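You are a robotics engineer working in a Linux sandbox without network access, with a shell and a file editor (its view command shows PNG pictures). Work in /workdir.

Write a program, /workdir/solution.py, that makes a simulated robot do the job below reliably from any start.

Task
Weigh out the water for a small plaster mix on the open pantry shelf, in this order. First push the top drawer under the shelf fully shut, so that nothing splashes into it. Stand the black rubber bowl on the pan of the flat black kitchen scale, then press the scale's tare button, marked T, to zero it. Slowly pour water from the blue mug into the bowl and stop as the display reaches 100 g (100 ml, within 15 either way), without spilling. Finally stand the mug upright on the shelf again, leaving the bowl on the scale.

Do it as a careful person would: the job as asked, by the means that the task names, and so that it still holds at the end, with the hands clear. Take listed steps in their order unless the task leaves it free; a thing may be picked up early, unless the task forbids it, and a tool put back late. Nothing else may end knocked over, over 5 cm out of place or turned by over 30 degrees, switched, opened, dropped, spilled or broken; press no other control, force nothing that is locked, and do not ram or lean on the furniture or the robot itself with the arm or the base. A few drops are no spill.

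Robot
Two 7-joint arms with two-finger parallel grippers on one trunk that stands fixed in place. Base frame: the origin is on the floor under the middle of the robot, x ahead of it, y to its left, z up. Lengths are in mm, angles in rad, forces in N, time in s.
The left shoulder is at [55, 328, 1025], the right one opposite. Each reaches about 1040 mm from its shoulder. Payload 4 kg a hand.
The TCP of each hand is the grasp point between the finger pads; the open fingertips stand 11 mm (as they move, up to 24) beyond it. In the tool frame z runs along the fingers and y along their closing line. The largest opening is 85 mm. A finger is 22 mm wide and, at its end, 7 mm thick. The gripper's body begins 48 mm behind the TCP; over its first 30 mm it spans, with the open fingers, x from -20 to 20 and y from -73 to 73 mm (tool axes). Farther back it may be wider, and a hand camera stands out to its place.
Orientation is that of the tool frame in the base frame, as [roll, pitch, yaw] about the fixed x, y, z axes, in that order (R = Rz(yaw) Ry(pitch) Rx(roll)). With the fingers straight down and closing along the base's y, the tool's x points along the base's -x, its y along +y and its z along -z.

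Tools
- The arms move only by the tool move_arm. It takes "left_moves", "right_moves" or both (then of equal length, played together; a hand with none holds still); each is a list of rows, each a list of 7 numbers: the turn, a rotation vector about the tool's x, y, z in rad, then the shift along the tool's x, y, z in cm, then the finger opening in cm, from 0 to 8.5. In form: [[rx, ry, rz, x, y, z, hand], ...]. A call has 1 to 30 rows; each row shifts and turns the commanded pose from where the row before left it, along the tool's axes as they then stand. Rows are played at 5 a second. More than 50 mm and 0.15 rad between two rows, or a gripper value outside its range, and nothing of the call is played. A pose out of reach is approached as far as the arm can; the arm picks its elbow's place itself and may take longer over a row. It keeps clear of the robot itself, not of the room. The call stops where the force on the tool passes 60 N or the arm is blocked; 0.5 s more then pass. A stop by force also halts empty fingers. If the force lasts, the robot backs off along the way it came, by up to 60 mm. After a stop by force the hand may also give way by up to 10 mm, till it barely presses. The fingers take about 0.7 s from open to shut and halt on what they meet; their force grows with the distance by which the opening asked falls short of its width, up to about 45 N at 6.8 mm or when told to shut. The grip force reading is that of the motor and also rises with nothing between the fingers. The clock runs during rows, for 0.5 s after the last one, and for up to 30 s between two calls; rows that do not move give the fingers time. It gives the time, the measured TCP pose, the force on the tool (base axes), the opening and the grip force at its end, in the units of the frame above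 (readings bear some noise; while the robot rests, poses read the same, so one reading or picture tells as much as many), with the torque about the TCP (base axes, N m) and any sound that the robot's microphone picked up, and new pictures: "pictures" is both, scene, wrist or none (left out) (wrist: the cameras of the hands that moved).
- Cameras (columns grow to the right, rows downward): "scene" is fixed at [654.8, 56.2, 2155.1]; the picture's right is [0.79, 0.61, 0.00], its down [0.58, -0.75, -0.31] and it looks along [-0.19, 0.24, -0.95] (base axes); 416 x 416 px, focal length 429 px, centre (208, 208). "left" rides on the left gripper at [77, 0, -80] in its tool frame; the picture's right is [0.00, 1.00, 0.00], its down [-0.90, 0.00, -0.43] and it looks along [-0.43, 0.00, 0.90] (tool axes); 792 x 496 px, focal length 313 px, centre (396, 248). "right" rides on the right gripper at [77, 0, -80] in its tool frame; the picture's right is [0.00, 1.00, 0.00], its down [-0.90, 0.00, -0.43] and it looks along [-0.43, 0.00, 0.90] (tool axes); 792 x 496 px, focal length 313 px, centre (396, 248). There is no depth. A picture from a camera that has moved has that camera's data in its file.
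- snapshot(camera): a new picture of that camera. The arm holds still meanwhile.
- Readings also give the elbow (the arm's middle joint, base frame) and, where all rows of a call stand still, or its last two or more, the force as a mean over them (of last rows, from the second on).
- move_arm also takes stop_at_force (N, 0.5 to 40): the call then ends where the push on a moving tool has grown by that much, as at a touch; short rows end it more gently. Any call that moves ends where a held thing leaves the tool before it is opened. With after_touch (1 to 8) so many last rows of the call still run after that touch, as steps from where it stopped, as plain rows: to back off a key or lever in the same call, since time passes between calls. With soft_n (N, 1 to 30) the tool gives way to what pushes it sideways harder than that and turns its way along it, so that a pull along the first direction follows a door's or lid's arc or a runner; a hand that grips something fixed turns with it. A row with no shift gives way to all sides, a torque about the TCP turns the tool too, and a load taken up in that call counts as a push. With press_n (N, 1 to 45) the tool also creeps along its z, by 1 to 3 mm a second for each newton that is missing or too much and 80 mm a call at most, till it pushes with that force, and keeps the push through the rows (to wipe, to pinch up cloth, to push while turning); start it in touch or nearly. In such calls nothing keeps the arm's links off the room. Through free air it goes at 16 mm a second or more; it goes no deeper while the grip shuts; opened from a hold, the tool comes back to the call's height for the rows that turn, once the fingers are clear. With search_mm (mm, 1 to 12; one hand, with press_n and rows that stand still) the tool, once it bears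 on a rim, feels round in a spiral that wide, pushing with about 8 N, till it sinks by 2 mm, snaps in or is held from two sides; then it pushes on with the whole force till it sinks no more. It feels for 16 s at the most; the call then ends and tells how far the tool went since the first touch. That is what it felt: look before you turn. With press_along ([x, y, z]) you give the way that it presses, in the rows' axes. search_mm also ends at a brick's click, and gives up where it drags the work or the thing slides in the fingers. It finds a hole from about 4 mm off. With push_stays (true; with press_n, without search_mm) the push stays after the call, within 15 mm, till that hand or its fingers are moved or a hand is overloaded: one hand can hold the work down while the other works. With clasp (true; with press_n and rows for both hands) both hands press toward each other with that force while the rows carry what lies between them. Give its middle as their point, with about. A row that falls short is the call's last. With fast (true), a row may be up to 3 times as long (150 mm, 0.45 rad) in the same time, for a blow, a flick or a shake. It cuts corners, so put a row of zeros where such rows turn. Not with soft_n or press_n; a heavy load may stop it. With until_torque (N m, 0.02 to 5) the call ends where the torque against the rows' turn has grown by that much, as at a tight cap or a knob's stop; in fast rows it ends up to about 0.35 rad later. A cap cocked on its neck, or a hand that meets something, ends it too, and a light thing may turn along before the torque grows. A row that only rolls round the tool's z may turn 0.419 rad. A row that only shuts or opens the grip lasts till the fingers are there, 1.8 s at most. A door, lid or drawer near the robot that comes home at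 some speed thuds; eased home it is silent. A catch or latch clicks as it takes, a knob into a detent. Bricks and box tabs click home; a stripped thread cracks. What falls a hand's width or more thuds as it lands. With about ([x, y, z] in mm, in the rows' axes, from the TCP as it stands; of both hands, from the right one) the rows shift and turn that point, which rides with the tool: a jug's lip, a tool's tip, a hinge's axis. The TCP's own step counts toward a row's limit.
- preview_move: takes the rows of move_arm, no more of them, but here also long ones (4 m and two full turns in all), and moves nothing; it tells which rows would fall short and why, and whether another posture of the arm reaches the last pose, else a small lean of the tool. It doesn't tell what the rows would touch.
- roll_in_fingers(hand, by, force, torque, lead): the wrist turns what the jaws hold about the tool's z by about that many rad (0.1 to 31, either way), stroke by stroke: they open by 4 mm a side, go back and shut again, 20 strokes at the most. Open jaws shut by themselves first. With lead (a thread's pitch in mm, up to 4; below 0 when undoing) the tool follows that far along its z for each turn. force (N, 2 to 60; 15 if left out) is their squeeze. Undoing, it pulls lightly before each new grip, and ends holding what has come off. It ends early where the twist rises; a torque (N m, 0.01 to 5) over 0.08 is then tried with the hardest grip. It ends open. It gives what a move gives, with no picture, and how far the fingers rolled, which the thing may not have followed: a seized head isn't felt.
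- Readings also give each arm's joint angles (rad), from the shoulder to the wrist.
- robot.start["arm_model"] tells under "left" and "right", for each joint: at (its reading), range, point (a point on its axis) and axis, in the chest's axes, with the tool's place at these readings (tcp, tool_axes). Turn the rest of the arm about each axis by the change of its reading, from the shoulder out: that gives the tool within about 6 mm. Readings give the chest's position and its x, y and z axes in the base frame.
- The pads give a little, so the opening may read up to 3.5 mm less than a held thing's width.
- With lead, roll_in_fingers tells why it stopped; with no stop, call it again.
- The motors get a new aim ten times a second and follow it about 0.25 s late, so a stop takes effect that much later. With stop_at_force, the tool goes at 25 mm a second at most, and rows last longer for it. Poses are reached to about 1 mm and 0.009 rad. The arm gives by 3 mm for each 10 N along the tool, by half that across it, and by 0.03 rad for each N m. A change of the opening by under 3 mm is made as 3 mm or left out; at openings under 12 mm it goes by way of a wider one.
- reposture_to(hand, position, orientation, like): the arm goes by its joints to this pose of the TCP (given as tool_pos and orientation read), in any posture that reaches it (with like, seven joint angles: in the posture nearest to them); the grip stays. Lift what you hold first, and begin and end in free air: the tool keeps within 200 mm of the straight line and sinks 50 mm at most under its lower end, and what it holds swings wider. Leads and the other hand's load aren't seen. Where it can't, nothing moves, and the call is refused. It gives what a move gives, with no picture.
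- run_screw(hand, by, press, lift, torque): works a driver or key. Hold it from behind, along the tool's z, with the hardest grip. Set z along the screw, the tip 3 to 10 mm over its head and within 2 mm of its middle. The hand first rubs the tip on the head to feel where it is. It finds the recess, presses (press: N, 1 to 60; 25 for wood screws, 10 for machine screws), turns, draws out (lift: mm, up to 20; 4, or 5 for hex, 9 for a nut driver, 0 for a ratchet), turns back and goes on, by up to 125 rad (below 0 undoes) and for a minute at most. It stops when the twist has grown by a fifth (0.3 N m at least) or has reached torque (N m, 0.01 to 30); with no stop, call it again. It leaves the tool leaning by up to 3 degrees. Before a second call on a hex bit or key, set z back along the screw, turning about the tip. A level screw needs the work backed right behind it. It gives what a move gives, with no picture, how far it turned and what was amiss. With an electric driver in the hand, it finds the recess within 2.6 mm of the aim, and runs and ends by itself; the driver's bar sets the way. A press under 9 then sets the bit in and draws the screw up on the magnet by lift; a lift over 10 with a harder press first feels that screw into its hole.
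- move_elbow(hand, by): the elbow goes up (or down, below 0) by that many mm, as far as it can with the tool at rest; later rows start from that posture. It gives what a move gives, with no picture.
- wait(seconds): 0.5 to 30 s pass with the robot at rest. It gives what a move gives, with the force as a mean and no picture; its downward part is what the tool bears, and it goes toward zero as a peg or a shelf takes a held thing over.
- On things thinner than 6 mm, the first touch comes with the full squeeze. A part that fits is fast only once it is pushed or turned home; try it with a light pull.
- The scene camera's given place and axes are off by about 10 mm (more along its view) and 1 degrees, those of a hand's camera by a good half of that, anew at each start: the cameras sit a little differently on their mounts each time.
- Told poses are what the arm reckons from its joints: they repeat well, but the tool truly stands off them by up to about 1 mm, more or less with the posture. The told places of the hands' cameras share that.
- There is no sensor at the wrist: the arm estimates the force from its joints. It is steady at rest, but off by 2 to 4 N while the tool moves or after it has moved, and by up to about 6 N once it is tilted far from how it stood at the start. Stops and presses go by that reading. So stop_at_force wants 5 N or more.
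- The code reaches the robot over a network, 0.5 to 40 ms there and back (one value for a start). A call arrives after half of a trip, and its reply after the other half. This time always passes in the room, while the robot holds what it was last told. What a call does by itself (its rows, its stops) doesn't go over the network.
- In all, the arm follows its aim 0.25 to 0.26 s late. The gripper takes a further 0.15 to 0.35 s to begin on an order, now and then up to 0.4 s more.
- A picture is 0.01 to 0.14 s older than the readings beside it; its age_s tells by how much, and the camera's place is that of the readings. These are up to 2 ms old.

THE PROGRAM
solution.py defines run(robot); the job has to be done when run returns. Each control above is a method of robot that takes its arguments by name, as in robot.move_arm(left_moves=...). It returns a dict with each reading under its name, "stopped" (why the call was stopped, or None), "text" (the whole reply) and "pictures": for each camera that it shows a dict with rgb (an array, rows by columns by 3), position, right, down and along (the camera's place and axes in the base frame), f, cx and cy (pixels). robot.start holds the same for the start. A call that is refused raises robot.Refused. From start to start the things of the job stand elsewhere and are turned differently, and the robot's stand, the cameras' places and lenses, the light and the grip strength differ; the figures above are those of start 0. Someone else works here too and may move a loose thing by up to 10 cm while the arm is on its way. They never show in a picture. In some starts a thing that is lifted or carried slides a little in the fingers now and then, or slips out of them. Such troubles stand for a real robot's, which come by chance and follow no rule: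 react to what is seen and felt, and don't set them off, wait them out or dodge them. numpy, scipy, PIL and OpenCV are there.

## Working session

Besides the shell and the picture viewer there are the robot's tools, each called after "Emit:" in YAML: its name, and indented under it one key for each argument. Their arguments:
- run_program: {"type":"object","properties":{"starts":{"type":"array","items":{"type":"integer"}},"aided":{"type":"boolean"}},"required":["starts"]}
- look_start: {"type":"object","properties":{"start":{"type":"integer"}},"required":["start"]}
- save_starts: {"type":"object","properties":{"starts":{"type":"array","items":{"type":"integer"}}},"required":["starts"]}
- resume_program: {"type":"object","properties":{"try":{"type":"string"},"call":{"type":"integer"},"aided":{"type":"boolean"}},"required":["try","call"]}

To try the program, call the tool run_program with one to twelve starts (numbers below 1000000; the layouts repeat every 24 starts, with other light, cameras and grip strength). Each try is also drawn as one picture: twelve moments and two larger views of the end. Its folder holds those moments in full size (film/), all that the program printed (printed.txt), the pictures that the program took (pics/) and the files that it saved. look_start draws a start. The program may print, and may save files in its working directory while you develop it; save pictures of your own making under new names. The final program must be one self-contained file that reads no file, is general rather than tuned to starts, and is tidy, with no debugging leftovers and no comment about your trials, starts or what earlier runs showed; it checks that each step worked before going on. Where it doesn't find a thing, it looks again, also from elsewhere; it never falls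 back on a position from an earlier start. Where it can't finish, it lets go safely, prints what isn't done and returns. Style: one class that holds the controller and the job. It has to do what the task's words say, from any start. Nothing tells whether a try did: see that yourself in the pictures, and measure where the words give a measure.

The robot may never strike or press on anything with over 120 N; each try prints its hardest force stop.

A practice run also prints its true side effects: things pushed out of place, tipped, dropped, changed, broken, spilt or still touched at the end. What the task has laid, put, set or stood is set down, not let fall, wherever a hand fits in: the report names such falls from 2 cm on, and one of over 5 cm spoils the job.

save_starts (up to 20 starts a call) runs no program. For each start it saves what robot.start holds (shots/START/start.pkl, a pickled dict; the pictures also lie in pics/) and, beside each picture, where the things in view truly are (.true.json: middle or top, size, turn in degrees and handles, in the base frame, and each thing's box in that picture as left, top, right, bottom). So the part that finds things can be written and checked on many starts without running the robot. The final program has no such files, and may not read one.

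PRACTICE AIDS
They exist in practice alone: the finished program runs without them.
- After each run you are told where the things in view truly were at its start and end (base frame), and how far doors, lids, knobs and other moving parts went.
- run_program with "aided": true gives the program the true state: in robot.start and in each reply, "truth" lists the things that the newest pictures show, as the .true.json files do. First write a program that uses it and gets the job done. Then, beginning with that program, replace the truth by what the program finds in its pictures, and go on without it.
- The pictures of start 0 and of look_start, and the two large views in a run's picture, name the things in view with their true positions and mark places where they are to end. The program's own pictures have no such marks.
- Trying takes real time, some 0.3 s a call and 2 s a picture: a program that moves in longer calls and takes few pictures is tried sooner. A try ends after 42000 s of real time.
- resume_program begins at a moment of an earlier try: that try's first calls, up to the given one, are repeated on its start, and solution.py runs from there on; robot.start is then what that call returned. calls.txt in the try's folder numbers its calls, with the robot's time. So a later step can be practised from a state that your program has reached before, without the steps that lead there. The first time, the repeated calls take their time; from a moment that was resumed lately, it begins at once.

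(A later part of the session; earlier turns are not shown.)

View /workdir/dev/m.png

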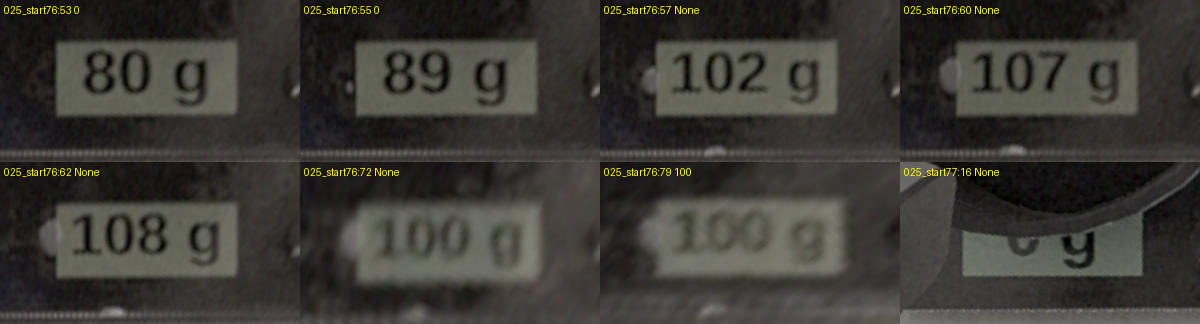

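```bash
cd /workdir; wc -l dev/core.py dev/see.py dev/job.py dev/seq.py; cat dev/core.py
```

```text
  549 dev/core.py
  310 dev/see.py
  188 dev/job.py
  406 dev/seq.py
 1453 total
"""Weigh 100 g of water into the rubber bowl on the pantry shelf.

Lengths are in mm and angles in rad. Poses are 4 x 4 frames in the base frame. A thing's frame
lies in the middle of its foot; the mug's x points along its handle and the scale's y away from
its display. The bay's frame lies in the middle of the shelf top, with y pointing into the pantry.
"""
from functools import partial
from itertools import product
from types import SimpleNamespace

import cv2
import numpy as np
from scipy.optimize import least_squares
from scipy.spatial.transform import Rotation

HANDS = ("left", "right")
LOOSE = ("mug", "scale", "bowl")
DEG = np.pi / 180
X, Y, Z = np.eye(3)

SHELF_HEIGHT = 1034.0
SHELF_HALF = (508.0, 256.0)
SHELF_THICKNESS = 15.0
# The top rail of the drawer's front in the bay's frame: two heights, and its depth when shut.
RAIL_TOP, RAIL_MIDDLE, RAIL_SHUT = -70.0, -80.0, -228.5
SCALE_SIZE = (170.0, 220.0, 18.0)
PAN = (0.0, 18.0, 18.0)
BUTTON = (55.0, -86.0, 21.0)
DISPLAY = (0.0, -86.0, 18.5)
DISPLAY_SIZE = (60.0, 24.0)
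# The middle line of each vessel's wall: radius at the foot, radius at the rim, height, half thickness.
WALLS = {"bowl": (51.0, 59.5, 60.0, 2.5), "mug": (37.5, 37.5, 95.0, 1.5)}
HANDLE = np.array([(42, 0, 79), (52, 0, 81), (62, 0, 77), (69, 0, 68), (71, 0, 57), (68, 0, 45),
                   (61, 0, 35), (52, 0, 28), (42, 0, 24)], float)
HANDLE_RADIUS = 7.0
ABOVE_THINGS = 105.0
CAMERA = np.array([[0, -0.903, -0.43, 77], [1, 0, 0, 0], [0, -0.43, 0.903, -80], [0, 0, 0, 1]])
CAMERA_DIP = 25.5 * DEG
# Edges of one open finger's pad in the tool frame, the darker side on their left.
PAD_EDGES = [((11, 43.8, -25), (11, 43.8, 5), 9), ((11, 49, 5), (11, 49, -25), 7),
             ((11, 48.5, -27.8), (11, 44.3, -27.8), 4), ((-9, 42.6, -27.8), (9, 42.6, -27.8), 7),
             ((-11, 42.6, 5), (-11, 42.6, -25), 9), ((6, 42.6, 10.8), (-6, 42.6, 10.8), 7),
             ((11, 48, 7.3), (11, 44, 7.3), 4)]
# The room that a plan leaves round each kind of obstacle.
MARGINS = {"walls": 8, "shelf": 8, "drawer": 10, "scale": 8, "bowl": 10, "mug": 10, "handle": 10, "robot": 30}

# For finding each thing: the first search's reach, the thing's radius and its edges' full contrast.
SOUGHT = {"bay": (20, 500, 0.12), "scale": (14, 120, 0.5), "bowl": (12, 0, 0.5), "mug": (12, 65, 0.15),
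          "display": (4, 30, 0.5), "pads": (1.5, 0, 0.25)}
# What may stand between a camera and each thing.
HIDDEN_BY = {"bay": ("scale", "bowl", "mug"), "scale": ("bowl", "mug"), "bowl": ("mug",)}
LEAST_SCORE = 0.13
# The middle lines of the display's bold letters, in hundredths of the font's size.
GLYPHS = {
    "0": "28,64 16,59 11,46 11,21 17,8 28,5 41,10 45,24 45,47 41,59 28,64",
    "1": "12,56 31,63 29,6 12,5 47,6",
    "2": "11,55 18,62 30,64 42,60 45,50 40,38 17,20 8,7 47,6",
    "3": "10,56 19,62 29,64 42,59 45,49 34,35 25,35 34,35 47,21 42,8 28,5 18,6 9,14",
    "4": "39,5 40,62 33,61 5,20 50,19",
    "5": "43,64 13,63 11,37 31,40 42,37 47,25 44,12 34,5 21,6 10,12",
    "6": "43,59 31,64 18,61 10,46 11,19 18,8 30,4 42,9 47,22 42,35 33,38 12,36",
    "7": "9,64 46,62 31,35 24,22 21,5",
    "8": "28,36 17,40 10,53 17,61 28,64 40,61 46,53 38,38 17,35 8,19 14,7 28,4 41,7 47,20 39,33 28,36",
    "9": "11,11 24,5 39,8 46,24 44,51 39,61 27,64 13,59 10,44 14,33 27,30 44,33",
    "g": "49,43 26,49 15,44 11,28 14,10 25,5 45,9 49,47 48,-5 41,-14 28,-16 14,-11",
    "-": "9,26 24,26",
}
ADVANCES = {"#": 55.6, " ": 27.8, "g": 61.1, "-": 33.3}
FONT_SIZE, LINE_WIDTH = 21.3, 50.4

WIDE = 85.0
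# The two grips: the fingers' opening, how far back and up they start, and the least and most width of a good hold.
PINCH = SimpleNamespace(opening=34.0, back=22.0, up=24.0, least=1.0, most=12.0)
CLASP = SimpleNamespace(opening=WIDE, back=65.0, up=0.0, least=72.0, most=82.0)
TARGET_GRAMS, ENOUGH_GRAMS = 100, 90
ROUNDS = 16
# How far the mug's lip stands past the bowl's middle, by degrees of tilt; slow water curls back under it.
LIP_PAST_MIDDLE = ((0, 30, 45, 55, 65, 90), (0, 22, 36, 36, 32, 22))
DEEPEST_DIP = 30.0
# How far round the mug's rim the pouring lip may lie from the line of the fingers.
ASIDES = np.array([-60, -50, -40, -30, -15, 15, 30, 40, 50, 60]) * DEG


def frame(place=(0, 0, 0), turn=(0, 0, 0)):
    """Frames from places and rotation vectors, over any leading axes."""
    place, turn = np.broadcast_arrays(np.asarray(place, float), np.asarray(turn, float))
    out = np.tile(np.eye(4), place.shape[:-1] + (1, 1))
    out[..., :3, :3] = Rotation.from_rotvec(turn.reshape(-1, 3).copy()).as_matrix().reshape(place.shape + (3,))
    out[..., :3, 3] = place
    return out


def along(axis, amount):
    return frame(place=np.multiply.outer(amount, axis))


def about(axis, angle):
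    return frame(turn=np.multiply.outer(angle, axis))


def aim(heading, dip, roll=0.0):
    """The tool pointing toward a heading and dipping under the level, its camera on top."""
    return about(Z, heading) @ about(Y, np.pi / 2 + dip) @ about(Z, np.pi + roll)


def place_of(poses):
    return poses[..., :3, 3]


def heading_of(vectors):
    return np.arctan2(vectors[..., 1], vectors[..., 0])


def turn_of(poses):
    return Rotation.from_matrix(poses[..., :3, :3].reshape(-1, 3, 3)).as_rotvec().reshape(poses.shape[:-2] + (3,))


def upright(poses, height=SHELF_HEIGHT):
    """The frames set upright at a height, keeping their places in plan and their headings."""
    return along(Z, height) @ frame(place_of(poses) * (1, 1, 0)) @ about(Z, heading_of(poses[..., :3, 0]))


def distance(poses, others):
    return np.linalg.norm(place_of(poses) - place_of(others), axis=-1)


def on_scale(pose):
    """Whether a thing stands as high as the scale's top."""
    return pose[2, 3] > SHELF_HEIGHT + SCALE_SIZE[2] - 1


def carry(poses, points):
    """Points (m, 3) given in each of the frames, in the frames' parent."""
    return np.asarray(points, float) @ np.swapaxes(poses[..., :3, :3], -1, -2) + poses[..., None, :3, 3]


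def spoke(radius, height, angle):
    return np.stack([radius * np.cos(angle), radius * np.sin(angle), np.full_like(angle, height)], -1)


def ring(radius, height, count):
    return spoke(radius, height, np.arange(count) * 2 * np.pi / count)


def choices(*options):
    """Every combination of the options, one flat array for each."""
    return [grid.ravel() for grid in np.meshgrid(*[np.asarray(o, float) for o in options], indexing="ij")]


def chain(*parts):
    """Ways (n, k, 4, 4) from single poses (n, 4, 4) and runs of poses (n, j, 4, 4)."""
    return np.concatenate([p[:, None] if p.ndim == 3 else p for p in parts], 1)


def fill(ways, step=30.0, turn=0.13):
    """The ways with enough poses put in that none is over a step or a turn from the last."""
    out = [ways[:, :1]]
    for start, end in zip(np.swapaxes(ways, 0, 1), np.swapaxes(ways, 0, 1)[1:]):
        shift, spin = place_of(end) - place_of(start), turn_of(np.linalg.inv(start) @ end)
        count = max(1, np.linalg.norm(shift, axis=1).max() / step, np.linalg.norm(spin, axis=1).max() / turn)
        share = np.linspace(0, 1, int(np.ceil(count)) + 1)[1:, None]
        out.append(frame(place=shift[:, None] * share) @ start[:, None] @ frame(turn=spin[:, None] * share))
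    return np.concatenate(out, 1)


def box_gap(points, low, high):
    """Signed distance from points to a box."""
    out = np.maximum(np.float32(low) - points, points - np.float32(high))
    return np.linalg.norm(np.maximum(out, 0), axis=-1) + np.minimum(out.max(-1), 0)


def ball_gap(points, balls):
    """Distance from points to the nearest of some balls (x, y, z, radius)."""
    gap = np.full(points.shape[:-1], np.inf, np.float32)
    x, y, z = np.ascontiguousarray(np.moveaxis(points, -1, 0))
    for bx, by, bz, radius in np.float32(balls):
        np.minimum(gap, np.sqrt((x - bx) ** 2 + (y - by) ** 2 + (z - bz) ** 2) - radius, out=gap)
    return gap


def strokes(line):
    """A line of points as short strokes (..., m, 2, 3)."""
    return np.stack([line[..., :-1, :], line[..., 1:, :]], -2)


def arc(radius, height, middle):
    """Circles as 36 strokes each, anticlockwise, with their middle strokes at these angles."""
    return strokes(spoke(radius, height, middle[:, None] + np.linspace(-np.pi, np.pi, 37)))


def rectangle(width, depth, corner, count):
    """The sides of a rectangle round the origin, anticlockwise, without its corners."""
    x, y = width / 2, depth / 2
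    ends = [((x, corner - y, 0), (x, y - corner, 0)), ((x - corner, y, 0), (corner - x, y, 0))]
    half = np.concatenate([strokes(np.linspace(*pair, count + 1)) for pair in ends])
    return np.concatenate([half, -half])


def shifts(xs, ys, zs=(0,)):
    """A grid of frames."""
    return frame(np.transpose(choices(xs, ys, zs)))


def glyph(letter):
    """A letter's ink, rows running upward; row 48 lies on the display's middle line."""
    line = np.array([point.split(",") for point in GLYPHS[letter].split()], np.int32) + np.int32([0, 24])
    ink = cv2.polylines(np.zeros((100, 62), np.float32), [line], False, 1, 12)
    return cv2.GaussianBlur(ink, (0, 0), 3)[2:98, :int(ADVANCES.get(letter, ADVANCES["#"]))]


def both_ways(lines):
    return np.concatenate([lines, lines[..., ::-1, :]], -3)


def sample(image, pixels):
    """The image at pixels (..., 2); NaN outside it."""
    flat = np.nan_to_num(np.float32(pixels).reshape(-1, 2), nan=-9)
    rows = np.pad(flat, ((0, -len(flat) % 1024), (0, 0))).reshape(-1, 1024, 2)
    values = cv2.remap(image, rows, None, cv2.INTER_LINEAR, borderValue=np.nan)
    return values.ravel()[:len(flat)].reshape(pixels.shape[:-1])


class WaterWeigher:
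    """Shuts the drawer, stands the bowl on the scale, tares, pours and puts the mug back."""

    def __init__(self, robot):
        self.robot = robot
        self.state = robot.start
        self.random = np.random.default_rng(0)
        self.command = {hand: self.pose(hand) for hand in HANDS}
        self.opening = {hand: WIDE for hand in HANDS}
        self.things = {}
        self.seen_from = dict.fromkeys(LOOSE, np.inf)
        self.missing = set(LOOSE)
        self.rail = RAIL_SHUT - 300
        self.wall_doubt = 40.0
        self.parked = set()
        self.exits = {}
        self.load = None
        self.shut = self.tared = self.poured = self.dry = self.clicked = False
        self.grams = self.setbacks = 0
        self.mount = {camera: np.eye(4) for camera in (*HANDS, "scene")}

    # ---- The arms as the planner knows them ----

    def pose(self, hand):
        turn = Rotation.from_euler("xyz", self.state[hand + "_orientation"]).as_rotvec()
        return frame(self.state[hand + "_tool_pos"], turn)

    def joints(self, hand):
        return np.array(self.state[hand + "_joint angles"])

    def limits(self, hand):
        return np.array(self.robot.start["arm_model"][hand]["range"]).T

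    def forward(self, hand, joints):
        """Tool poses, and a point on each joint's axis with that axis, for joint angles (n, 7)."""
        model = self.robot.start["arm_model"][hand]
        link = np.tile(frame(self.robot.start["chest position"]), (len(joints), 1, 1))
        points, axes = [], []
        for angle, point, axis in zip((joints - model["at"]).T, np.array(model["point"]), np.array(model["axis"])):
            points.append(link[:, :3, :3] @ point + place_of(link))
            axes.append(link[:, :3, :3] @ axis)
            twist = np.zeros((4, 4))
            twist[:3, :3], twist[:3, 3] = np.cross(np.eye(3), axis), np.cross(point, axis)
            angle = angle[:, None, None]
            link = link @ (np.eye(4) + np.sin(angle) * twist + (1 - np.cos(angle)) * (twist @ twist))
        tool = frame(model["tcp"], Rotation.from_matrix(np.transpose(model["tool_axes"])).as_rotvec())
        return link @ tool, np.stack(points, 1), np.stack(axes, 1)

    def solve(self, hand, joints, goals, rounds):
        """Least joint motion toward the goals, as the arm does it; also how far off it ends (mm)."""
        for left in range(rounds, -1, -1):
            tool, points, axes = self.forward(hand, joints)
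            spin = np.cross(tool[:, :3, :3], goals[:, :3, :3], axis=1).sum(2) / 2
            error = np.hstack([(place_of(goals) - place_of(tool)) / 300, spin])
            if not left:
                return joints, np.abs((tool - goals)[:, :3] * [300, 300, 300, 1]).max((1, 2)), points
            jacobian = np.concatenate([np.cross(axes, place_of(tool)[:, None] - points) / 300, axes], 2)
            square = np.swapaxes(jacobian, 1, 2) @ jacobian + 5e-4 * np.eye(6)
            step = (jacobian @ np.linalg.solve(square, error[..., None]))[..., 0]
            step /= np.maximum(1, np.abs(step).max(1, keepdims=True) / 0.5)
            joints = np.clip(joints + step, *self.limits(hand))

    @staticmethod
    def fingertip(opening):
        """How far the fingertips stand beyond the TCP."""
        return 57 * np.sqrt(1 - (opening / 114 - 0.11) ** 2) - 33

    def hand_balls(self, opening):
        """The hand as balls (x, y, z, radius) in the tool frame."""
        half, tip = opening / 2, self.fingertip(opening)
        corner, pivot = np.array([half + 24, tip - 52]), np.array([55 + 0.08 * opening, -66 - 0.26 * opening])
        finger = [(7, half + 4, tip - 4, 4), (4, half + 7, tip - 13, 7), (4, half + 7, tip - 23, 7),
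                  (4, half + 7, tip - 33, 7), (9, half + 11, tip - 48, 10), (11, half / 2 + 10, tip / 2 - 62, 8),
                  (6, *corner, 9), (6, *(corner + pivot) / 2, 9), (6, *pivot, 9)]
        fingers = [(sx * x, sy * y, z, r) for x, y, z, r in finger for sx in (-1, 1) for sy in (-1, 1)]
        body = [(0, 0, -69, 20), (0, -22, -82, 21), (0, 22, -82, 21), (-40, 0, -102, 22), (82, 0, -100, 21),
                (52, 0, -115, 12), (65, -27, -157, 22), (65, 27, -157, 22), (0, 0, -128, 42), (0, 0, -170, 42),
                (0, 0, -215, 42), (0, 0, -255, 44), (0, 0, -305, 60)]
        return np.array(fingers + body, float)

    @staticmethod
    def vessel_balls(name):
        """A vessel's outside as small balls in its own frame."""
        foot, rim, height, half = WALLS[name]
        wall = np.vstack([ring(foot + (rim - foot) * s, half + (height - 2 * half) * s, 16) for s in (0, .4, .7, 1)])
        balls = np.column_stack([wall, np.full(len(wall), half)])
        if name == "mug":
            balls = np.vstack([balls, np.column_stack([HANDLE, np.full(len(HANDLE), HANDLE_RADIUS)])])
        return balls

    @staticmethod
    def arm_balls(points):
        """Upper arm and forearm as ball centres and radii, from the points on the joints' axes."""
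        shoulder, elbow, wrist = (points[..., k, None, :] for k in (1, 3, 5))
        upper = shoulder + (elbow - shoulder) * np.array([.4, .6, .8, 1])[:, None]
        lower = elbow + (wrist - elbow) * np.array([.25, .5, .75])[:, None]
        return np.concatenate([upper, lower], -2), np.array([50, 50, 55, 70, 55, 50, 55.0])

    def body_balls(self, hand, joints):
        """A whole arm with its hand, coarsely, at each of the joint angles (n, 7)."""
        tool, points, _ = self.forward(hand, joints)
        centres, radii = self.arm_balls(points)
        coarse = np.array([(0, -40, -15, 35), (0, 40, -15, 35), (0, -42, -68, 40), (0, 42, -68, 40),
                           (75, 0, -105, 32), (-10, 0, -120, 55), (35, 0, -160, 62), (0, 0, -235, 48),
                           (0, 0, -305, 62)], float)
        centres = np.concatenate([centres, carry(tool, coarse[:, :3])], 1)
        return np.column_stack([centres.reshape(-1, 3), np.tile(np.r_[radii, coarse[:, 3]], len(joints))])

    # ---- Clearance ----

    def gap(self, name, points, hand):
        """Distance from points to one kind of obstacle, as it concerns this hand."""
        if name == "robot":
            other = self.other(hand)
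            trunk = np.minimum(box_gap(points, (-100, -470, 0), (170, 470, 745)),
                               box_gap(points, (-90, -32, 0), (-26, 32, 2000)))
            arm = ball_gap(points, self.body_balls(other, self.joints(other)[None]))
            return np.minimum(np.minimum(trunk, arm), points[..., 0] + 300)
        owner = {"handle": "mug", "mug": "mug", "bowl": "bowl", "scale": "scale"}.get(name, "bay")
        if owner not in self.things:
            return np.full(points.shape[:-1], np.inf)
        pose = np.float32(self.things[owner])
        local = (points - place_of(pose)) @ pose[:3, :3]
        wide, deep = SHELF_HALF
        if name == "walls":
            out, inward = wide - np.abs(local[..., 0]), -deep - local[..., 1]
            sides = np.hypot(np.maximum(out, 0), np.maximum(inward, 0)) + np.minimum(np.maximum(out, inward), 0)
            return np.minimum(sides, deep - local[..., 1]) - self.wall_doubt
        if name in ("shelf", "things"):
            top = ABOVE_THINGS if name == "things" else 0
            front = -deep - 35 * (name == "things")
            return box_gap(local, (-wide, front, -SHELF_THICKNESS), (wide, deep, top))
        if name == "drawer":
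            return box_gap(local, (-wide, self.rail, -1100), (wide, deep, RAIL_TOP))
        if name == "scale":
            half = np.array(SCALE_SIZE) / 2
            return box_gap(local - np.float32(Z * half), -half, half)
        if name == "handle":
            return ball_gap(local, self.vessel_balls("mug")[-len(HANDLE):])
        foot, rim, height, half = WALLS[name]
        level = np.clip(local[..., 2], 0, height - half)
        aside = np.hypot(local[..., 0], local[..., 1]) - foot - (rim - foot) * level / height
        return np.hypot(aside, local[..., 2] - level) - half

    def crowding(self, hand, centres, radii, margins, ease=8.0):
        """For each row of ball centres a cost that grows near obstacles; infinite within a margin."""
        cost = np.zeros(len(centres))
        centres = np.float32(centres)
        for name, margin in margins.items():
            alive = np.flatnonzero(np.isfinite(cost))
            if margin is not None and len(alive):
                spare = (self.gap(name, centres[alive], hand) - radii).reshape(len(alive), -1).min(1) - margin
                cost[alive] += np.where(spare < 0, np.inf, 2 * np.exp(-np.abs(spare) / ease))
        return cost

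    @staticmethod
    def own(name):
        """Margins that leave out a vessel which is being carried."""
        return dict.fromkeys(("mug", "handle") if name == "mug" else (name,))

    def hand_cost(self, hand, ways, opening, **margins):
        """The cost of the hand's ways; margins may be changed by name, or left out with None."""
        balls = self.hand_balls(opening)
        return self.crowding(hand, carry(fill(ways), balls[:, :3]), balls[:, 3], {**MARGINS, **margins})

    def load_cost(self, hand, ways, name, **margins):
        """The cost of a vessel's own ways, which may start or end on the shelf."""
        balls = self.vessel_balls(name)
        margins = {**MARGINS, **self.own(name), "shelf": None, "drawer": None, **margins}
        return self.crowding(hand, carry(fill(ways), balls[:, :3]), balls[:, 3], margins)

    # ---- Planning ----

    @staticmethod
    def other(hand):
        return HANDS[hand == "left"]

    def bearing(self, hand, pose):
        """The heading from this hand's shoulder to a frame."""
        return heading_of(place_of(pose) - self.robot.start["arm_model"][hand]["point"][1])

    def overreach(self, hand, ways):
        """A cost for ways that take the wrist very far from the shoulder or very near it."""
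        shoulder = np.add(self.robot.start["arm_model"][hand]["point"][1], self.robot.start["chest position"])
        reach = np.linalg.norm(carry(ways, [(0, 0, -310)])[..., 0, :] - shoulder, axis=-1)
        spare = np.minimum(728 - reach, reach - 265).min(1)
        return np.where(spare < 0, np.inf, 2 * np.exp(-np.abs(spare) / 25))

    def postures(self, hand, ways, from_here=False, tries=8):
        """The arm's cost for each way, and its joint angles along it from the best posture.

        from_here leads the ways on from the present posture.
        """
        count, (low, high) = len(ways), self.limits(hand)
        if from_here:
            steps, tries = fill(chain(np.tile(self.command[hand], (count, 1, 1)), ways)), 1
            joints = np.tile(self.joints(hand), (count, 1))
        else:
            steps = np.repeat(fill(ways), tries, 0)
            joints = self.random.uniform((-1.5, .2, -2, .8, -1.8, -1.5, -2.2), (1, 1.2, 1, 2, 1.8, 1.5, 2.2),
                                         (count * tries, 7))
            joints[::tries] = self.joints(hand)
        joints = self.solve(hand, joints, steps[:, 0], 3 if from_here else 20)[0]
        track, misses, points = [], [], []
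        for goals in np.swapaxes(steps, 0, 1):
            joints, miss, axis_points = self.solve(hand, joints, goals, 2)
            track.append(joints), misses.append(miss), points.append(axis_points)
        track, points = np.stack(track, 1), np.stack(points, 1)
        spare = np.minimum(track - low, high - track).min(1)
        spare[:, 3] = np.minimum(spare[:, 3], track[:, :, 3].min(1) - 0.25)
        pace = np.abs(np.diff(track, axis=1, prepend=track[:, :1])).max((1, 2))
        cost = 3 * np.exp(-spare / 0.15).sum(1) + 12 * pace ** 2 + 0.08 * np.abs(track[:, 0] - self.joints(hand)).sum(1)
        cost += np.maximum(0, SHELF_HEIGHT + 120 - points[:, :, 3, 2].min(1)) / 100
        cost[(np.max(misses, 0) > 2) | (spare.min(1) < (0 if from_here else 0.06)) | (pace > 0.6)] = np.inf
        alive = np.isfinite(cost)
        if alive.any():
            room = {"walls": 10, "shelf": 10, "drawer": 10, "bowl": 15, "mug": 15, "robot": 15 if from_here else 30}
            cost[alive] += self.crowding(hand, *self.arm_balls(points[alive]), room, ease=25)
        best = cost.reshape(count, tries).argmin(1) + np.arange(count) * tries
        return cost[best], track[best]

    def plans(self, hand, ways_for, from_here, keep):
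        """Such of the more promising ways as the arm can follow. After setbacks others get their chance."""
        ways, cost, *settings = ways_for(hand)
        cost = cost + self.overreach(hand, ways) + min(self.setbacks, 4) * self.random.random(len(cost))
        order = np.argsort(cost)[:np.isfinite(cost).sum()]
        if not len(order):
            return []
        if len(order) > keep:
            order = order[np.int32(np.linspace(0, 1, keep) ** 2.5 * (len(order) - keep)) + np.arange(keep)]
        return [SimpleNamespace(hand=hand, way=ways[index], cost=cost[index] + arm, track=track,
                                settings=[setting[index] for setting in settings])
                for index, arm, track in zip(order, *self.postures(hand, ways[order], from_here)) if np.isfinite(arm)]

    def choose(self, ways_for, hands=HANDS, from_here=False, suits=None, keep=100):
        """The best plan for any of the hands that suits, or None."""
        plans = [plan for hand in hands for plan in self.plans(hand, ways_for, from_here, keep)]
        return next(filter(suits, sorted(plans, key=lambda plan: plan.cost)), None)

    # ---- Moving ----

    def play(self, hand, steps, **options):
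        """Moves through closely spaced poses. Returns why the move was stopped, if it was."""
        self.parked.discard(hand)
        self.clicked = False
        for first in range(0, len(steps), 30):
            part = steps[first:first + 30]
            moves = np.linalg.inv(np.concatenate([self.command[hand][None], part[:-1]])) @ part
            rows = np.column_stack([turn_of(moves), place_of(moves) / 10, np.full(len(part), self.opening[hand] / 10)])
            self.state = self.robot.move_arm(**{hand + "_moves": rows.tolist()}, **options)
            self.clicked |= "click" in self.state["text"]
            short = "out of reach" in self.state["text"]
            self.command[hand] = self.pose(hand) if self.state["stopped"] or short else part[-1]
            if short:
                raise RuntimeError(f"the {hand} arm fell short of its way")
            if "left the tool" in self.state["text"]:
                self.load, self.exits[hand] = None, ()
                raise RuntimeError("the vessel slipped from the fingers")
            if self.state["stopped"]:
                return self.state["stopped"]
        return None

    def feel(self, hand, goal, force, step=4.0):
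        """Moves slowly toward the goal till the push has grown by this force. Tells whether it did."""
        steps = fill(np.array([[self.command[hand], goal]]), step, 0.02)[0, 1:]
        return bool(self.play(hand, steps, stop_at_force=force))

    def go(self, hand, *poses, step=30.0, turn=0.1):
        """Moves through the poses, easing off toward the last; any stop is an error."""
        steps = fill(np.array([[self.command[hand], *poses]]), step, turn)
        steps = np.concatenate([steps[0, 1:-1], fill(steps[:, -2:], step / 2, turn / 2)[0, 1:]])
        stopped = self.play(hand, steps)
        if stopped:
            raise RuntimeError(stopped)

    def grip(self, hand, opening):
        """Sets the fingers and returns the opening that they come to."""
        self.opening[hand] = opening
        self.play(hand, self.command[hand][None])
        return self.state[hand + "_grip_width"]

    def detour_cost(self, hand, vias, goal, count):
        """The cost of going by the joints to a posture through each of the vias, looked at in so many steps.

        Where the way begins or ends within a margin, that margin is narrowed to suit.
        """
        tracks = np.concatenate([np.linspace(self.joints(hand), vias, count, axis=1),
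                                 np.linspace(vias, goal, count, axis=1)], 1)
        tools, points, _ = self.forward(hand, tracks.reshape(-1, 7))
        (centres, radii), balls = self.arm_balls(points), self.hand_balls(WIDE)
        centres = np.float32(np.concatenate([centres, carry(tools, balls[:, :3])], 1))
        radii = np.r_[radii, balls[:, 3]]
        margins = {name: min(margin, (self.gap(name, centres[[0, -1]], hand) - radii).min() - 1)
                   for name, margin in {"walls": 7, "things": 0, "drawer": 7, "robot": 20}.items()}
        cost = self.crowding(hand, centres, radii, margins, ease=35).reshape(len(vias), -1)
        return cost.max(1) + 3 * cost.mean(1) + 0.5 * np.linalg.norm(np.diff(tracks, axis=1), axis=2).sum(1)

    def swing(self, hand, goal):
        """Goes by the joints to a posture, staying above everything that may stand on the shelf."""
        self.parked.discard(hand)
        start = self.joints(hand)
        for spread in (0.5, 1.0, 1.5):
            vias = (start + goal) / 2 + self.random.normal(size=(120, 7)) * np.linspace(0, spread, 120)[:, None]
            vias = np.clip(vias, *(self.limits(hand) * 0.95 + 0.02))
            best = np.argsort(self.detour_cost(hand, vias, goal, 12))[:16]
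            cost = self.detour_cost(hand, vias[best], goal, 90)
            if np.isfinite(cost.min()):
                break
        else:
            raise RuntimeError(f"no free way for the {hand} arm")
        via = vias[best[cost.argmin()]]
        legs = [(start, goal)] if best[cost.argmin()] == 0 else [(start, via), (via, goal)]
        for first, last in legs:
            for joints in np.linspace(first, last, int(np.abs(last - first).max() / 0.8) + 2)[1:]:
                tool = self.forward(hand, joints[None])[0][0]
                self.state = self.robot.reposture_to(
                    hand=hand, position=place_of(tool).tolist(), like=joints.tolist(),
                    orientation=Rotation.from_matrix(tool[:3, :3]).as_euler("xyz").tolist())
                self.command[hand] = self.pose(hand)
                if self.state["stopped"]:
                    raise RuntimeError(self.state["stopped"])

    def lifted(self, poses, spare=25.0):
        """The tool poses raised till the whole hand is above everything on the shelf."""
        balls = self.hand_balls(WIDE)
        lowest = (carry(poses, balls[:, :3])[..., 2] - balls[:, 3]).min(-1)
        return along(Z, np.maximum(0, SHELF_HEIGHT + ABOVE_THINGS + spare - lowest)) @ poses
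```

```bash
cd /workdir; cat dev/see.py
```

```text
    # ---- Seeing ----

    def view(self, camera, picture):
        """A picture as how dark and how blue each pixel is, with what the robot itself hides."""
        rgb = cv2.GaussianBlur(np.float32(picture["rgb"]), (0, 0), 0.7)
        rgb /= np.float32(np.median(rgb[rgb.sum(2) >= np.median(rgb.sum(2))] + 1, axis=0))
        axes = np.transpose([picture["right"], picture["down"], picture["along"]])
        view = SimpleNamespace(
            camera=camera, told=frame(picture["position"], Rotation.from_matrix(axes).as_rotvec()),
            f=picture["f"], centre=np.float32([picture["cx"], picture["cy"]]) - 0.5,
            dark=-np.log(rgb.mean(2) + 0.07), blue=np.log((rgb[..., 2] + 0.2) / (rgb[..., 0] + 0.2)), robot=[])
        for hand in HANDS:
            balls = self.hand_balls(self.state[hand + "_grip_width"])
            doubt = 20 if camera == "scene" else 3
            balls = np.column_stack([carry(self.pose(hand), balls[:, :3]), balls[:, 3] + doubt])
            view.robot += [balls[k:k + 8:2] for k in range(32) if k % 4 < 2] + [balls[36:37 if hand == camera else 39]]
            if hand != camera:
                view.robot += [balls[k:k + 2] for k in range(39, len(balls) - 1)]
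                view.robot += list(self.body_balls(hand, self.joints(hand)[None])[:7, None] + (0, 0, 0, 15))
        return view

    def eye(self, view):
        """The camera's corrected pose."""
        return view.told @ self.mount[view.camera]

    @staticmethod
    def project(view, points):
        """Pixels of points in the camera's frame, and the pixels per mm there."""
        size = np.float32(view.f) / np.where(points[..., 2:] > 20, points[..., 2:], np.float32(np.nan))
        return view.centre + size * points[..., :2], size

    def feature(self, view, name):
        """The image in which a thing stands out, blank where something else is in the way."""
        image = view.blue.clip(0, 0.8) if name == "mug" else view.dark.copy()
        held = name == "mug" and self.load and self.load.hand == view.camera
        shapes = [] if name == "pads" or held else list(view.robot)
        for other in HIDDEN_BY.get(name, ()):
            if other in self.things:
                balls = self.vessel_balls(other) if other in WALLS else np.insert(
                    np.transpose(choices((-65, 65), (-90, 90), (5,))), 3, 22, 1)
                shapes.append(np.column_stack([carry(self.things[other], balls[:, :3]), balls[:, 3] + 5]))
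        for balls in shapes:
            middle, size = self.project(view, carry(np.linalg.inv(self.eye(view)), balls[:, :3]))
            rim = (middle[:, None] + (size * balls[:, 3:])[:, None] * ring(1.1, 0, 12)[:, :2]).reshape(-1, 2)
            rim = rim[np.isfinite(rim[:, 0])]
            if len(rim):
                cv2.fillConvexPoly(image, cv2.convexHull(np.int32(rim)), np.nan)
        return image

    def outline(self, name, eyes):
        """The edges that a thing shows to eyes (n, 3) in its frame; each has the thing on its left."""
        if name == "pads":
            pad = np.concatenate([strokes(np.linspace(start, end, count)) for start, end, count in PAD_EDGES])
            return np.concatenate([pad, pad[:, ::-1] * (1, -1, 1)])[None]
        if name == "bay":
            x, y = SHELF_HALF
            lines = [np.linspace((-x + 30, y, 0), (x - 30, y, 0), 19)]
            lines += [np.linspace((side, -y + 20, 0), (side, y - 30, 0), 11) for side in (-x, x)]
            lines += [np.linspace((side, y, 30), (side, y, 330), 6) for side in (-x, x)]
            return both_ways(np.concatenate([strokes(line) for line in lines]))[None]
        if name == "display":
            return rectangle(*DISPLAY_SIZE, 2, 8)[None, :, ::-1]
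        if name == "scale":
            width, depth, height = SCALE_SIZE
            corners = arc(14, 0, np.zeros(1))[0, 1::3]
            corners += np.sign(corners.mean(1, keepdims=True)) * (width / 2 - 14, depth / 2 - 14, 0)
            sides = np.concatenate([rectangle(width, depth, 14, 10), corners])
            outward = np.cross(sides[:, 1] - sides[:, 0], Z)
            facing = ((eyes[:, None] - sides[:, 0]) * outward).sum(2) > 0
            sides = sides + np.where(facing, 3, height - 2)[..., None, None] * Z
            display = rectangle(*DISPLAY_SIZE, 2, 5)[:, ::-1] + DISPLAY
            return np.concatenate([sides, np.broadcast_to(display, (len(eyes), *display.shape))], 1)
        foot, rim, height, half = WALLS.get(name, WALLS["bowl"])
        toward, away = heading_of(eyes), np.hypot(eyes[:, 0], eyes[:, 1]) + 1e-6
        seen = np.arccos(np.minimum(1, (foot + half + (rim - foot) * eyes[:, 2] / height) / away))
        angle = np.radians(np.arange(-175, 180, 10))
        facing = (np.abs(angle) < seen[:, None])[..., None, None]
        lip = arc(rim + 1, height - 1, toward)[:, :, ::-1] if name == "mug" else arc(rim - half, height, toward)
        sides = [strokes(np.linspace(spoke(foot + half, 2, turn), spoke(rim + half, height - 1, turn), 7, axis=1))
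                 for turn in (toward + seen, toward - seen)]
        sides = np.concatenate([sides[0], sides[1][:, :, ::-1]], 1)
        parts = [np.where(facing, arc(foot + half, 2, toward), arc(rim + half, height - 1, toward)),
                 np.where(facing, lip, np.nan)[:, 9:-9], np.where(seen[:, None, None, None] > 0.9, sides, np.nan)]
        if name == "edges":
            parts.append(np.where(facing, arc(rim + half, height - 1, toward), np.nan))
        if name == "mug":
            sight = HANDLE - eyes[:, None]
            nearest = -(HANDLE[:, :2] * sight[..., :2]).sum(2) / (sight[..., :2] ** 2).sum(2)
            within = np.sort((np.array([0, height]) - HANDLE[:, 2:]) / sight[..., 2:])
            passing = HANDLE + sight * np.clip(nearest, within[..., 0], within[..., 1])[..., None]
            free = np.hypot(passing[..., 0], passing[..., 1]) > rim + half
            tube = both_ways(strokes(np.where(free[..., None], HANDLE, np.nan)))
            outward = np.cross(tube[:, :, 1] - tube[:, :, 0], eyes[:, None] - tube[:, :, 0])
            parts.append(tube + 5 * (outward / np.linalg.norm(outward, axis=2, keepdims=True))[:, :, None])
        return np.concatenate(parts, 1)

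    def trace(self, view, name, poses):
        """A thing's outline at each pose, in the picture: pixels, outward normals, pixels per mm."""
        local = np.linalg.inv(self.eye(view)) @ poses
        lines = self.outline(name, place_of(np.linalg.inv(local)))
        points = np.float32(carry(local, lines.reshape(len(lines), -1, 3))).reshape(len(poses), -1, 2, 3)
        ends, size = self.project(view, points)
        step = ends[:, :, 1] - ends[:, :, 0]
        normals = step[..., ::-1] * np.float32([-1, 1]) / (np.linalg.norm(step, axis=2, keepdims=True) + 1e-6)
        return (ends[:, :, 0] + ends[:, :, 1]) / 2, normals, size[:, :, 0], lines

    def match(self, view, image, name, poses, reach):
        """How much of a thing's outline shows within reach (mm) at each pose, less what is missing."""
        scores = []
        for first in range(0, len(poses), 2000):
            middles, normals, size, lines = self.trace(view, name, poses[first:first + 2000])
            out = normals * np.maximum(size * reach, 1.5)
            inside = np.max([sample(image, middles + share * out) for share in (-1, -0.5, 0, 0.5, 1)], 0)
            contrast = (inside - sample(image, middles + 2 * out + normals)) / SOUGHT[name][2]
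            scores.append(np.nansum(1.5 * np.clip(contrast, 0, 1) - 0.5, 1) / np.isfinite(lines.sum((2, 3))).sum(1))
        return np.concatenate(scores)

    def search(self, view, name, poses):
        """The best matching pose near any of the poses, and its score."""
        image = self.feature(view, name)
        reach, radius, _ = SOUGHT[name]
        x, y, turn = choices((-1, 0, 1), (-1, 0, 1), (-1, 0, 1) if radius else (0,))
        for reach in reach * 0.7 ** np.arange(4):
            score = self.match(view, image, name, poses, reach)
            best = np.argsort(-score)[:30]
            steps = along(X, x * reach / 2) @ along(Y, y * reach / 2) @ about(Z, turn * reach / 2 / max(radius, 1))
            found, poses = poses[best[0]], (poses[best, None] @ steps).reshape(-1, 4, 4)
        return found, score.max()

    def align(self, view, name, pose, spread, pivot=None, reach=8.0):
        """Fits a thing's outline to the picture's edges. Returns its pose and the share that fits.

        spread is how far it may shift along and turn about the axes of the pivot, or its own.
        """
        image = self.feature(view, name)
        pivot = pose if pivot is None else pivot
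        change, before, after = np.zeros(6), np.linalg.inv(self.eye(view)) @ pivot, np.linalg.inv(pivot) @ pose
        for width in (reach, reach / 2, reach / 4):
            pose = pivot @ frame(*(change * spread).reshape(2, 3)) @ after
            middles, normals, size, lines = (part[0] for part in self.trace(view, name, pose[None]))
            offsets = np.maximum(3, size * width) * np.linspace(-1, 1, 41)
            across = middles[:, None] + offsets[..., None] * normals[:, None]
            inner, outer = (0 * normals, 14 * size * normals) if name == "bay" else (-normals, normals)
            beside = np.multiply.outer((-1.5, 0, 1.5), normals[:, ::-1] * (1, -1))
            drop = np.mean(sample(image, across + (inner + beside)[:, :, None])
                           - sample(image, across + (outer + beside)[:, :, None]), 0)
            strength = np.nan_to_num(drop).max(1) / SOUGHT[name][2]
            good = (strength > 0.15) & np.isfinite(drop[:, 10:31]).all(1)
            edges = across[np.arange(len(across)), np.nan_to_num(drop).argmax(1)][good]
            points, normals = carry(after, lines[good].mean(1)), normals[good]
            slack = (1.2 if name == "bay" else 0.4) + size[good, 0] * width / 8

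            def misses(change):
                pixels = self.project(view, carry(before @ frame(*(change * spread).reshape(2, 3)), points))[0]
                return np.nan_to_num(((pixels - edges) * normals).sum(1)) / slack

            def errors(change):
                miss = misses(change)
                return np.r_[np.sign(miss) * np.sqrt(np.log1p(miss ** 2) * np.minimum(1, strength[good])), change]

            change = least_squares(errors, change, max_nfev=30).x
        share = np.sum(np.abs(misses(change)) < 2) / np.isfinite(lines.sum((1, 2))).sum()
        return pivot @ frame(*(change * spread).reshape(2, 3)) @ after, share

    def spot(self, view, image, pose, xs, ys):
        """The image on a grid in the xy plane of a frame."""
        points = np.stack([*np.meshgrid(xs, ys), np.zeros((len(ys), len(xs)))], -1)
        return sample(image, self.project(view, carry(np.linalg.inv(self.eye(view)) @ pose, points))[0])

    def look(self, camera, settle=True):
        """A new view; a hand that has just moved is let come to rest first."""
        if settle and camera in HANDS:
            self.state = self.robot.wait(seconds=0.5)
        return self.view(camera, self.robot.snapshot(camera=camera)["pictures"][camera])

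    def calibrate(self, view):
        """Finds how a hand's camera sits on its mount from where it sees the open fingers."""
        tool, across = self.pose(view.camera), np.arange(-13, 14, 1.5)
        near = self.eye(view) @ shifts(across, across, np.arange(-25, 26, 2.5)) @ np.linalg.inv(self.eye(view)) @ tool
        pads = self.search(view, "pads", near)[0]
        pivot = pads @ np.linalg.inv(tool) @ self.eye(view)
        pads, share = self.align(view, "pads", pads, (4, 4, 6, .005, .005, .005), pivot, reach=1.6)
        if share > 0.5:
            self.remount(view, pads, tool)

    def remount(self, view, seen, true):
        """Corrects a camera's place, so that what it saw at one pose lies at another."""
        self.mount[view.camera] = np.linalg.inv(view.told) @ true @ np.linalg.inv(seen) @ self.eye(view)

    def find_bay(self, view):
        """The bay by the shadows in its corners, or None; near where it is known to be, if it is."""
        if "bay" in self.things:
            poses = self.things["bay"] @ shifts(*[np.arange(-50, 51, 25)] * 2)
        else:
            poses = shifts(np.arange(-250, 251, 25), np.arange(650, 1151, 25), [SHELF_HEIGHT])
            poses = (about(Z, np.arange(-162, -17, 3) * DEG)[:, None] @ poses).reshape(-1, 4, 4)
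        bay, score = self.search(view, "bay", poses)
        if score < 0.3:
            return None
        if view.camera == "scene":
            return self.align(view, "bay", bay, (8, 8, 8, .008, .008, .008), self.eye(view), reach=20)[0]
        return self.align(view, "bay", bay, (10, 10, 0, 0, 0, .02), reach=20)[0]

    def bound_drawer(self, view):
        """The drawer can't stand out to where the brown floor shows through the plane of its top."""
        across, depths = np.arange(-350, 351, 10), np.arange(RAIL_SHUT - 300, RAIL_SHUT - 30, 4)
        blue = self.spot(view, view.blue, self.things["bay"] @ along(Z, RAIL_TOP), across, depths)
        floor = np.convolve((blue < -0.12).mean(1) > 0.3, np.ones(7))[:len(depths)] == 7
        self.rail = depths[floor].max(initial=self.rail)

    def settled(self, name, poses):
        """A thing's poses as it rests there: on the shelf, on the scale, or a bowl leaning on the scale's edge."""
        poses = upright(poses)
        if name == "scale" or "scale" not in self.things:
            return poses
        scale, foot, half = self.things["scale"], WALLS[name][0], np.multiply(SCALE_SIZE, 0.5)
        local = carry(np.linalg.inv(scale), place_of(poses)) * (1, 1, 0)
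        outward = (local - local.clip(-half, half)) @ scale[:3, :3].T
        away = np.linalg.norm(outward, axis=1)
        lean = np.arctan(SCALE_SIZE[2] / (away + foot)) * ((away > 0) & (away < foot - 6) & (name == "bowl"))
        places = place_of(poses) + np.outer(np.where(away > 0, foot * np.sin(lean), SCALE_SIZE[2]), Z)
        return frame(places, np.cross(Z, outward) * (lean / (away + 1e-9))[:, None]) @ frame(turn=turn_of(poses))

    def seek(self, view, name, within):
        """The pose at which a loose thing shows best, within some way of where it was, and its score."""
        reach, radius, _ = SOUGHT[name]
        turns = about(Z, np.linspace(0, 2 * np.pi, max(1, int(0.75 * radius / reach) * 4), endpoint=False))
        poses = self.things["bay"] @ shifts(np.arange(-470, 471, 1.4 * reach), np.arange(-250, 221, 1.4 * reach))
        last = self.things.get(name)
        if last is not None:
            poses = poses[distance(poses, last) < within]
        pose, score = self.search(view, name, (self.settled(name, poses)[:, None] @ turns).reshape(-1, 4, 4))
        guesses = [pose]
        if last is not None:
            near, near_score = self.search(view, name, last[None])
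            if near_score > score - (0.04 if name == "mug" else 0.15):
                guesses, score = [last, near], near_score
        if score < LEAST_SCORE:
            return pose, score
        spread = (10, 10, 1, .003, .003, 0.2 if radius else 0)
        fits = [self.align(view, name, guess, spread, reach=6) for guess in guesses]
        return max(fits, key=lambda fit: fit[1] - distance(fit[0], guesses[0]) / 200)[0], score

    def seek_on_scale(self, view, rival, rival_score, within):
        """Black on black, the bowl shows only by faint edges. The better of that and a pose found otherwise."""
        poses = self.things["scale"] @ shifts(np.arange(-84, 85, 3), np.arange(-108, 109, 3), [SCALE_SIZE[2]])
        last = self.things.get("bowl", rival)
        poses = np.concatenate([[rival], poses[distance(poses, last) < within]])
        image = self.feature(view, "bowl")
        middles, normals, size, lines = self.trace(view, "edges", poses)
        out = normals * np.maximum(size * 1.5, 1.2)
        across, lengthwise = (np.abs(sample(image, middles + step) - sample(image, middles - step))
                              for step in (out, out[..., ::-1] * (1, -1)))
        scores = np.nansum(np.clip((across - lengthwise) / 0.12, -0.5, 1), 1) / np.isfinite(lines.sum((2, 3))).sum(1)
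        doubt = 0.2 if view.camera == "scene" else 0.05
        best = np.argmax(scores - doubt * np.clip(distance(poses, last) / 10 - 0.5, 0, 1))
        return poses[best], scores[best] if best or on_scale(rival) else rival_score

    def locate(self, view, name, enough=None, within=170.0):
        """Looks for a loose thing where it was, and wherever it may have gone. Tells whether it was seen.

        enough is the least score; left out, it follows from how much of the thing should be in view.
        A look from farther off than an earlier one counts only where the thing has plainly moved.
        """
        pose, score = self.seek(view, name, within)
        if name == "bowl" and "scale" in self.things:
            pose, score = self.seek_on_scale(view, pose, score, within)
        if score < (enough or np.clip(0.5 * self.shown(view, name), LEAST_SCORE, 0.4)):
            return False
        away = distance(self.eye(view), pose)
        if away < 1.3 * self.seen_from[name] or distance(pose, self.things[name]) > away / 40:
            self.things[name], self.seen_from[name] = self.settled(name, pose[None])[0], away
        return True

    def shown(self, view, name):
        """The share of a thing's outline that should be in view."""
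        middles, _, _, lines = self.trace(view, name, self.things[name][None])
        return np.isfinite(sample(self.feature(view, name), middles)).sum() / np.isfinite(lines.sum((2, 3))).sum()

    def inspect(self, hand, name):
        """Takes a close look at a thing, and notes whatever else shows clearly."""
        view = self.look(hand)
        standing = [other for other in LOOSE if not self.load or other != self.load.name]
        if name not in [other for other in standing if self.locate(view, other, None if other == name else 0.5)]:
            raise RuntimeError(f"the {name} is not where it was")
        return view

    def read(self, view, likely=0):
        """The grams that the scale's display shows, or None. In doubt it takes the figure nearer the likely one."""
        near = self.things["scale"] @ frame(DISPLAY) @ shifts(*[np.arange(-12, 13, 4)] * 2)
        display = self.search(view, "display", near)[0]
        display = self.align(view, "display", display, (5, 5, 3, .02, .02, .05), reach=3)[0]
        readings = [(0.55, None)]
        for layout in ("# g", "## g", "### g", "-# g", "-## g"):
            advances = np.array([ADVANCES[kind] for kind in layout])
            size = min(FONT_SIZE / 100, LINE_WIDTH / advances.sum())
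            cells = []
            for kind, left, advance in zip(layout, np.cumsum(advances) - advances - advances.sum() / 2, advances):
                if kind != " ":
                    xs, ys = size * (left + np.arange(-4, advance + 2)), size * np.arange(-49, 53)
                    cell = np.nan_to_num(self.spot(view, view.dark, display, xs, ys))
                    cells.append([(cv2.matchTemplate(cell, glyph(letter), cv2.TM_CCOEFF_NORMED).max(), letter)
                                  for letter in ("0123456789" if kind == "#" else kind)])
            for letters in product(*cells):
                scores, text = zip(*letters)
                grams = int("".join(text[:-1]))
                fit = (min(scores) + sum(scores) / len(scores)) / 2
                readings.append((fit - min(abs(grams - likely) / 500, 0.08), grams))
        return max(readings, key=lambda reading: reading[0])[1]
```

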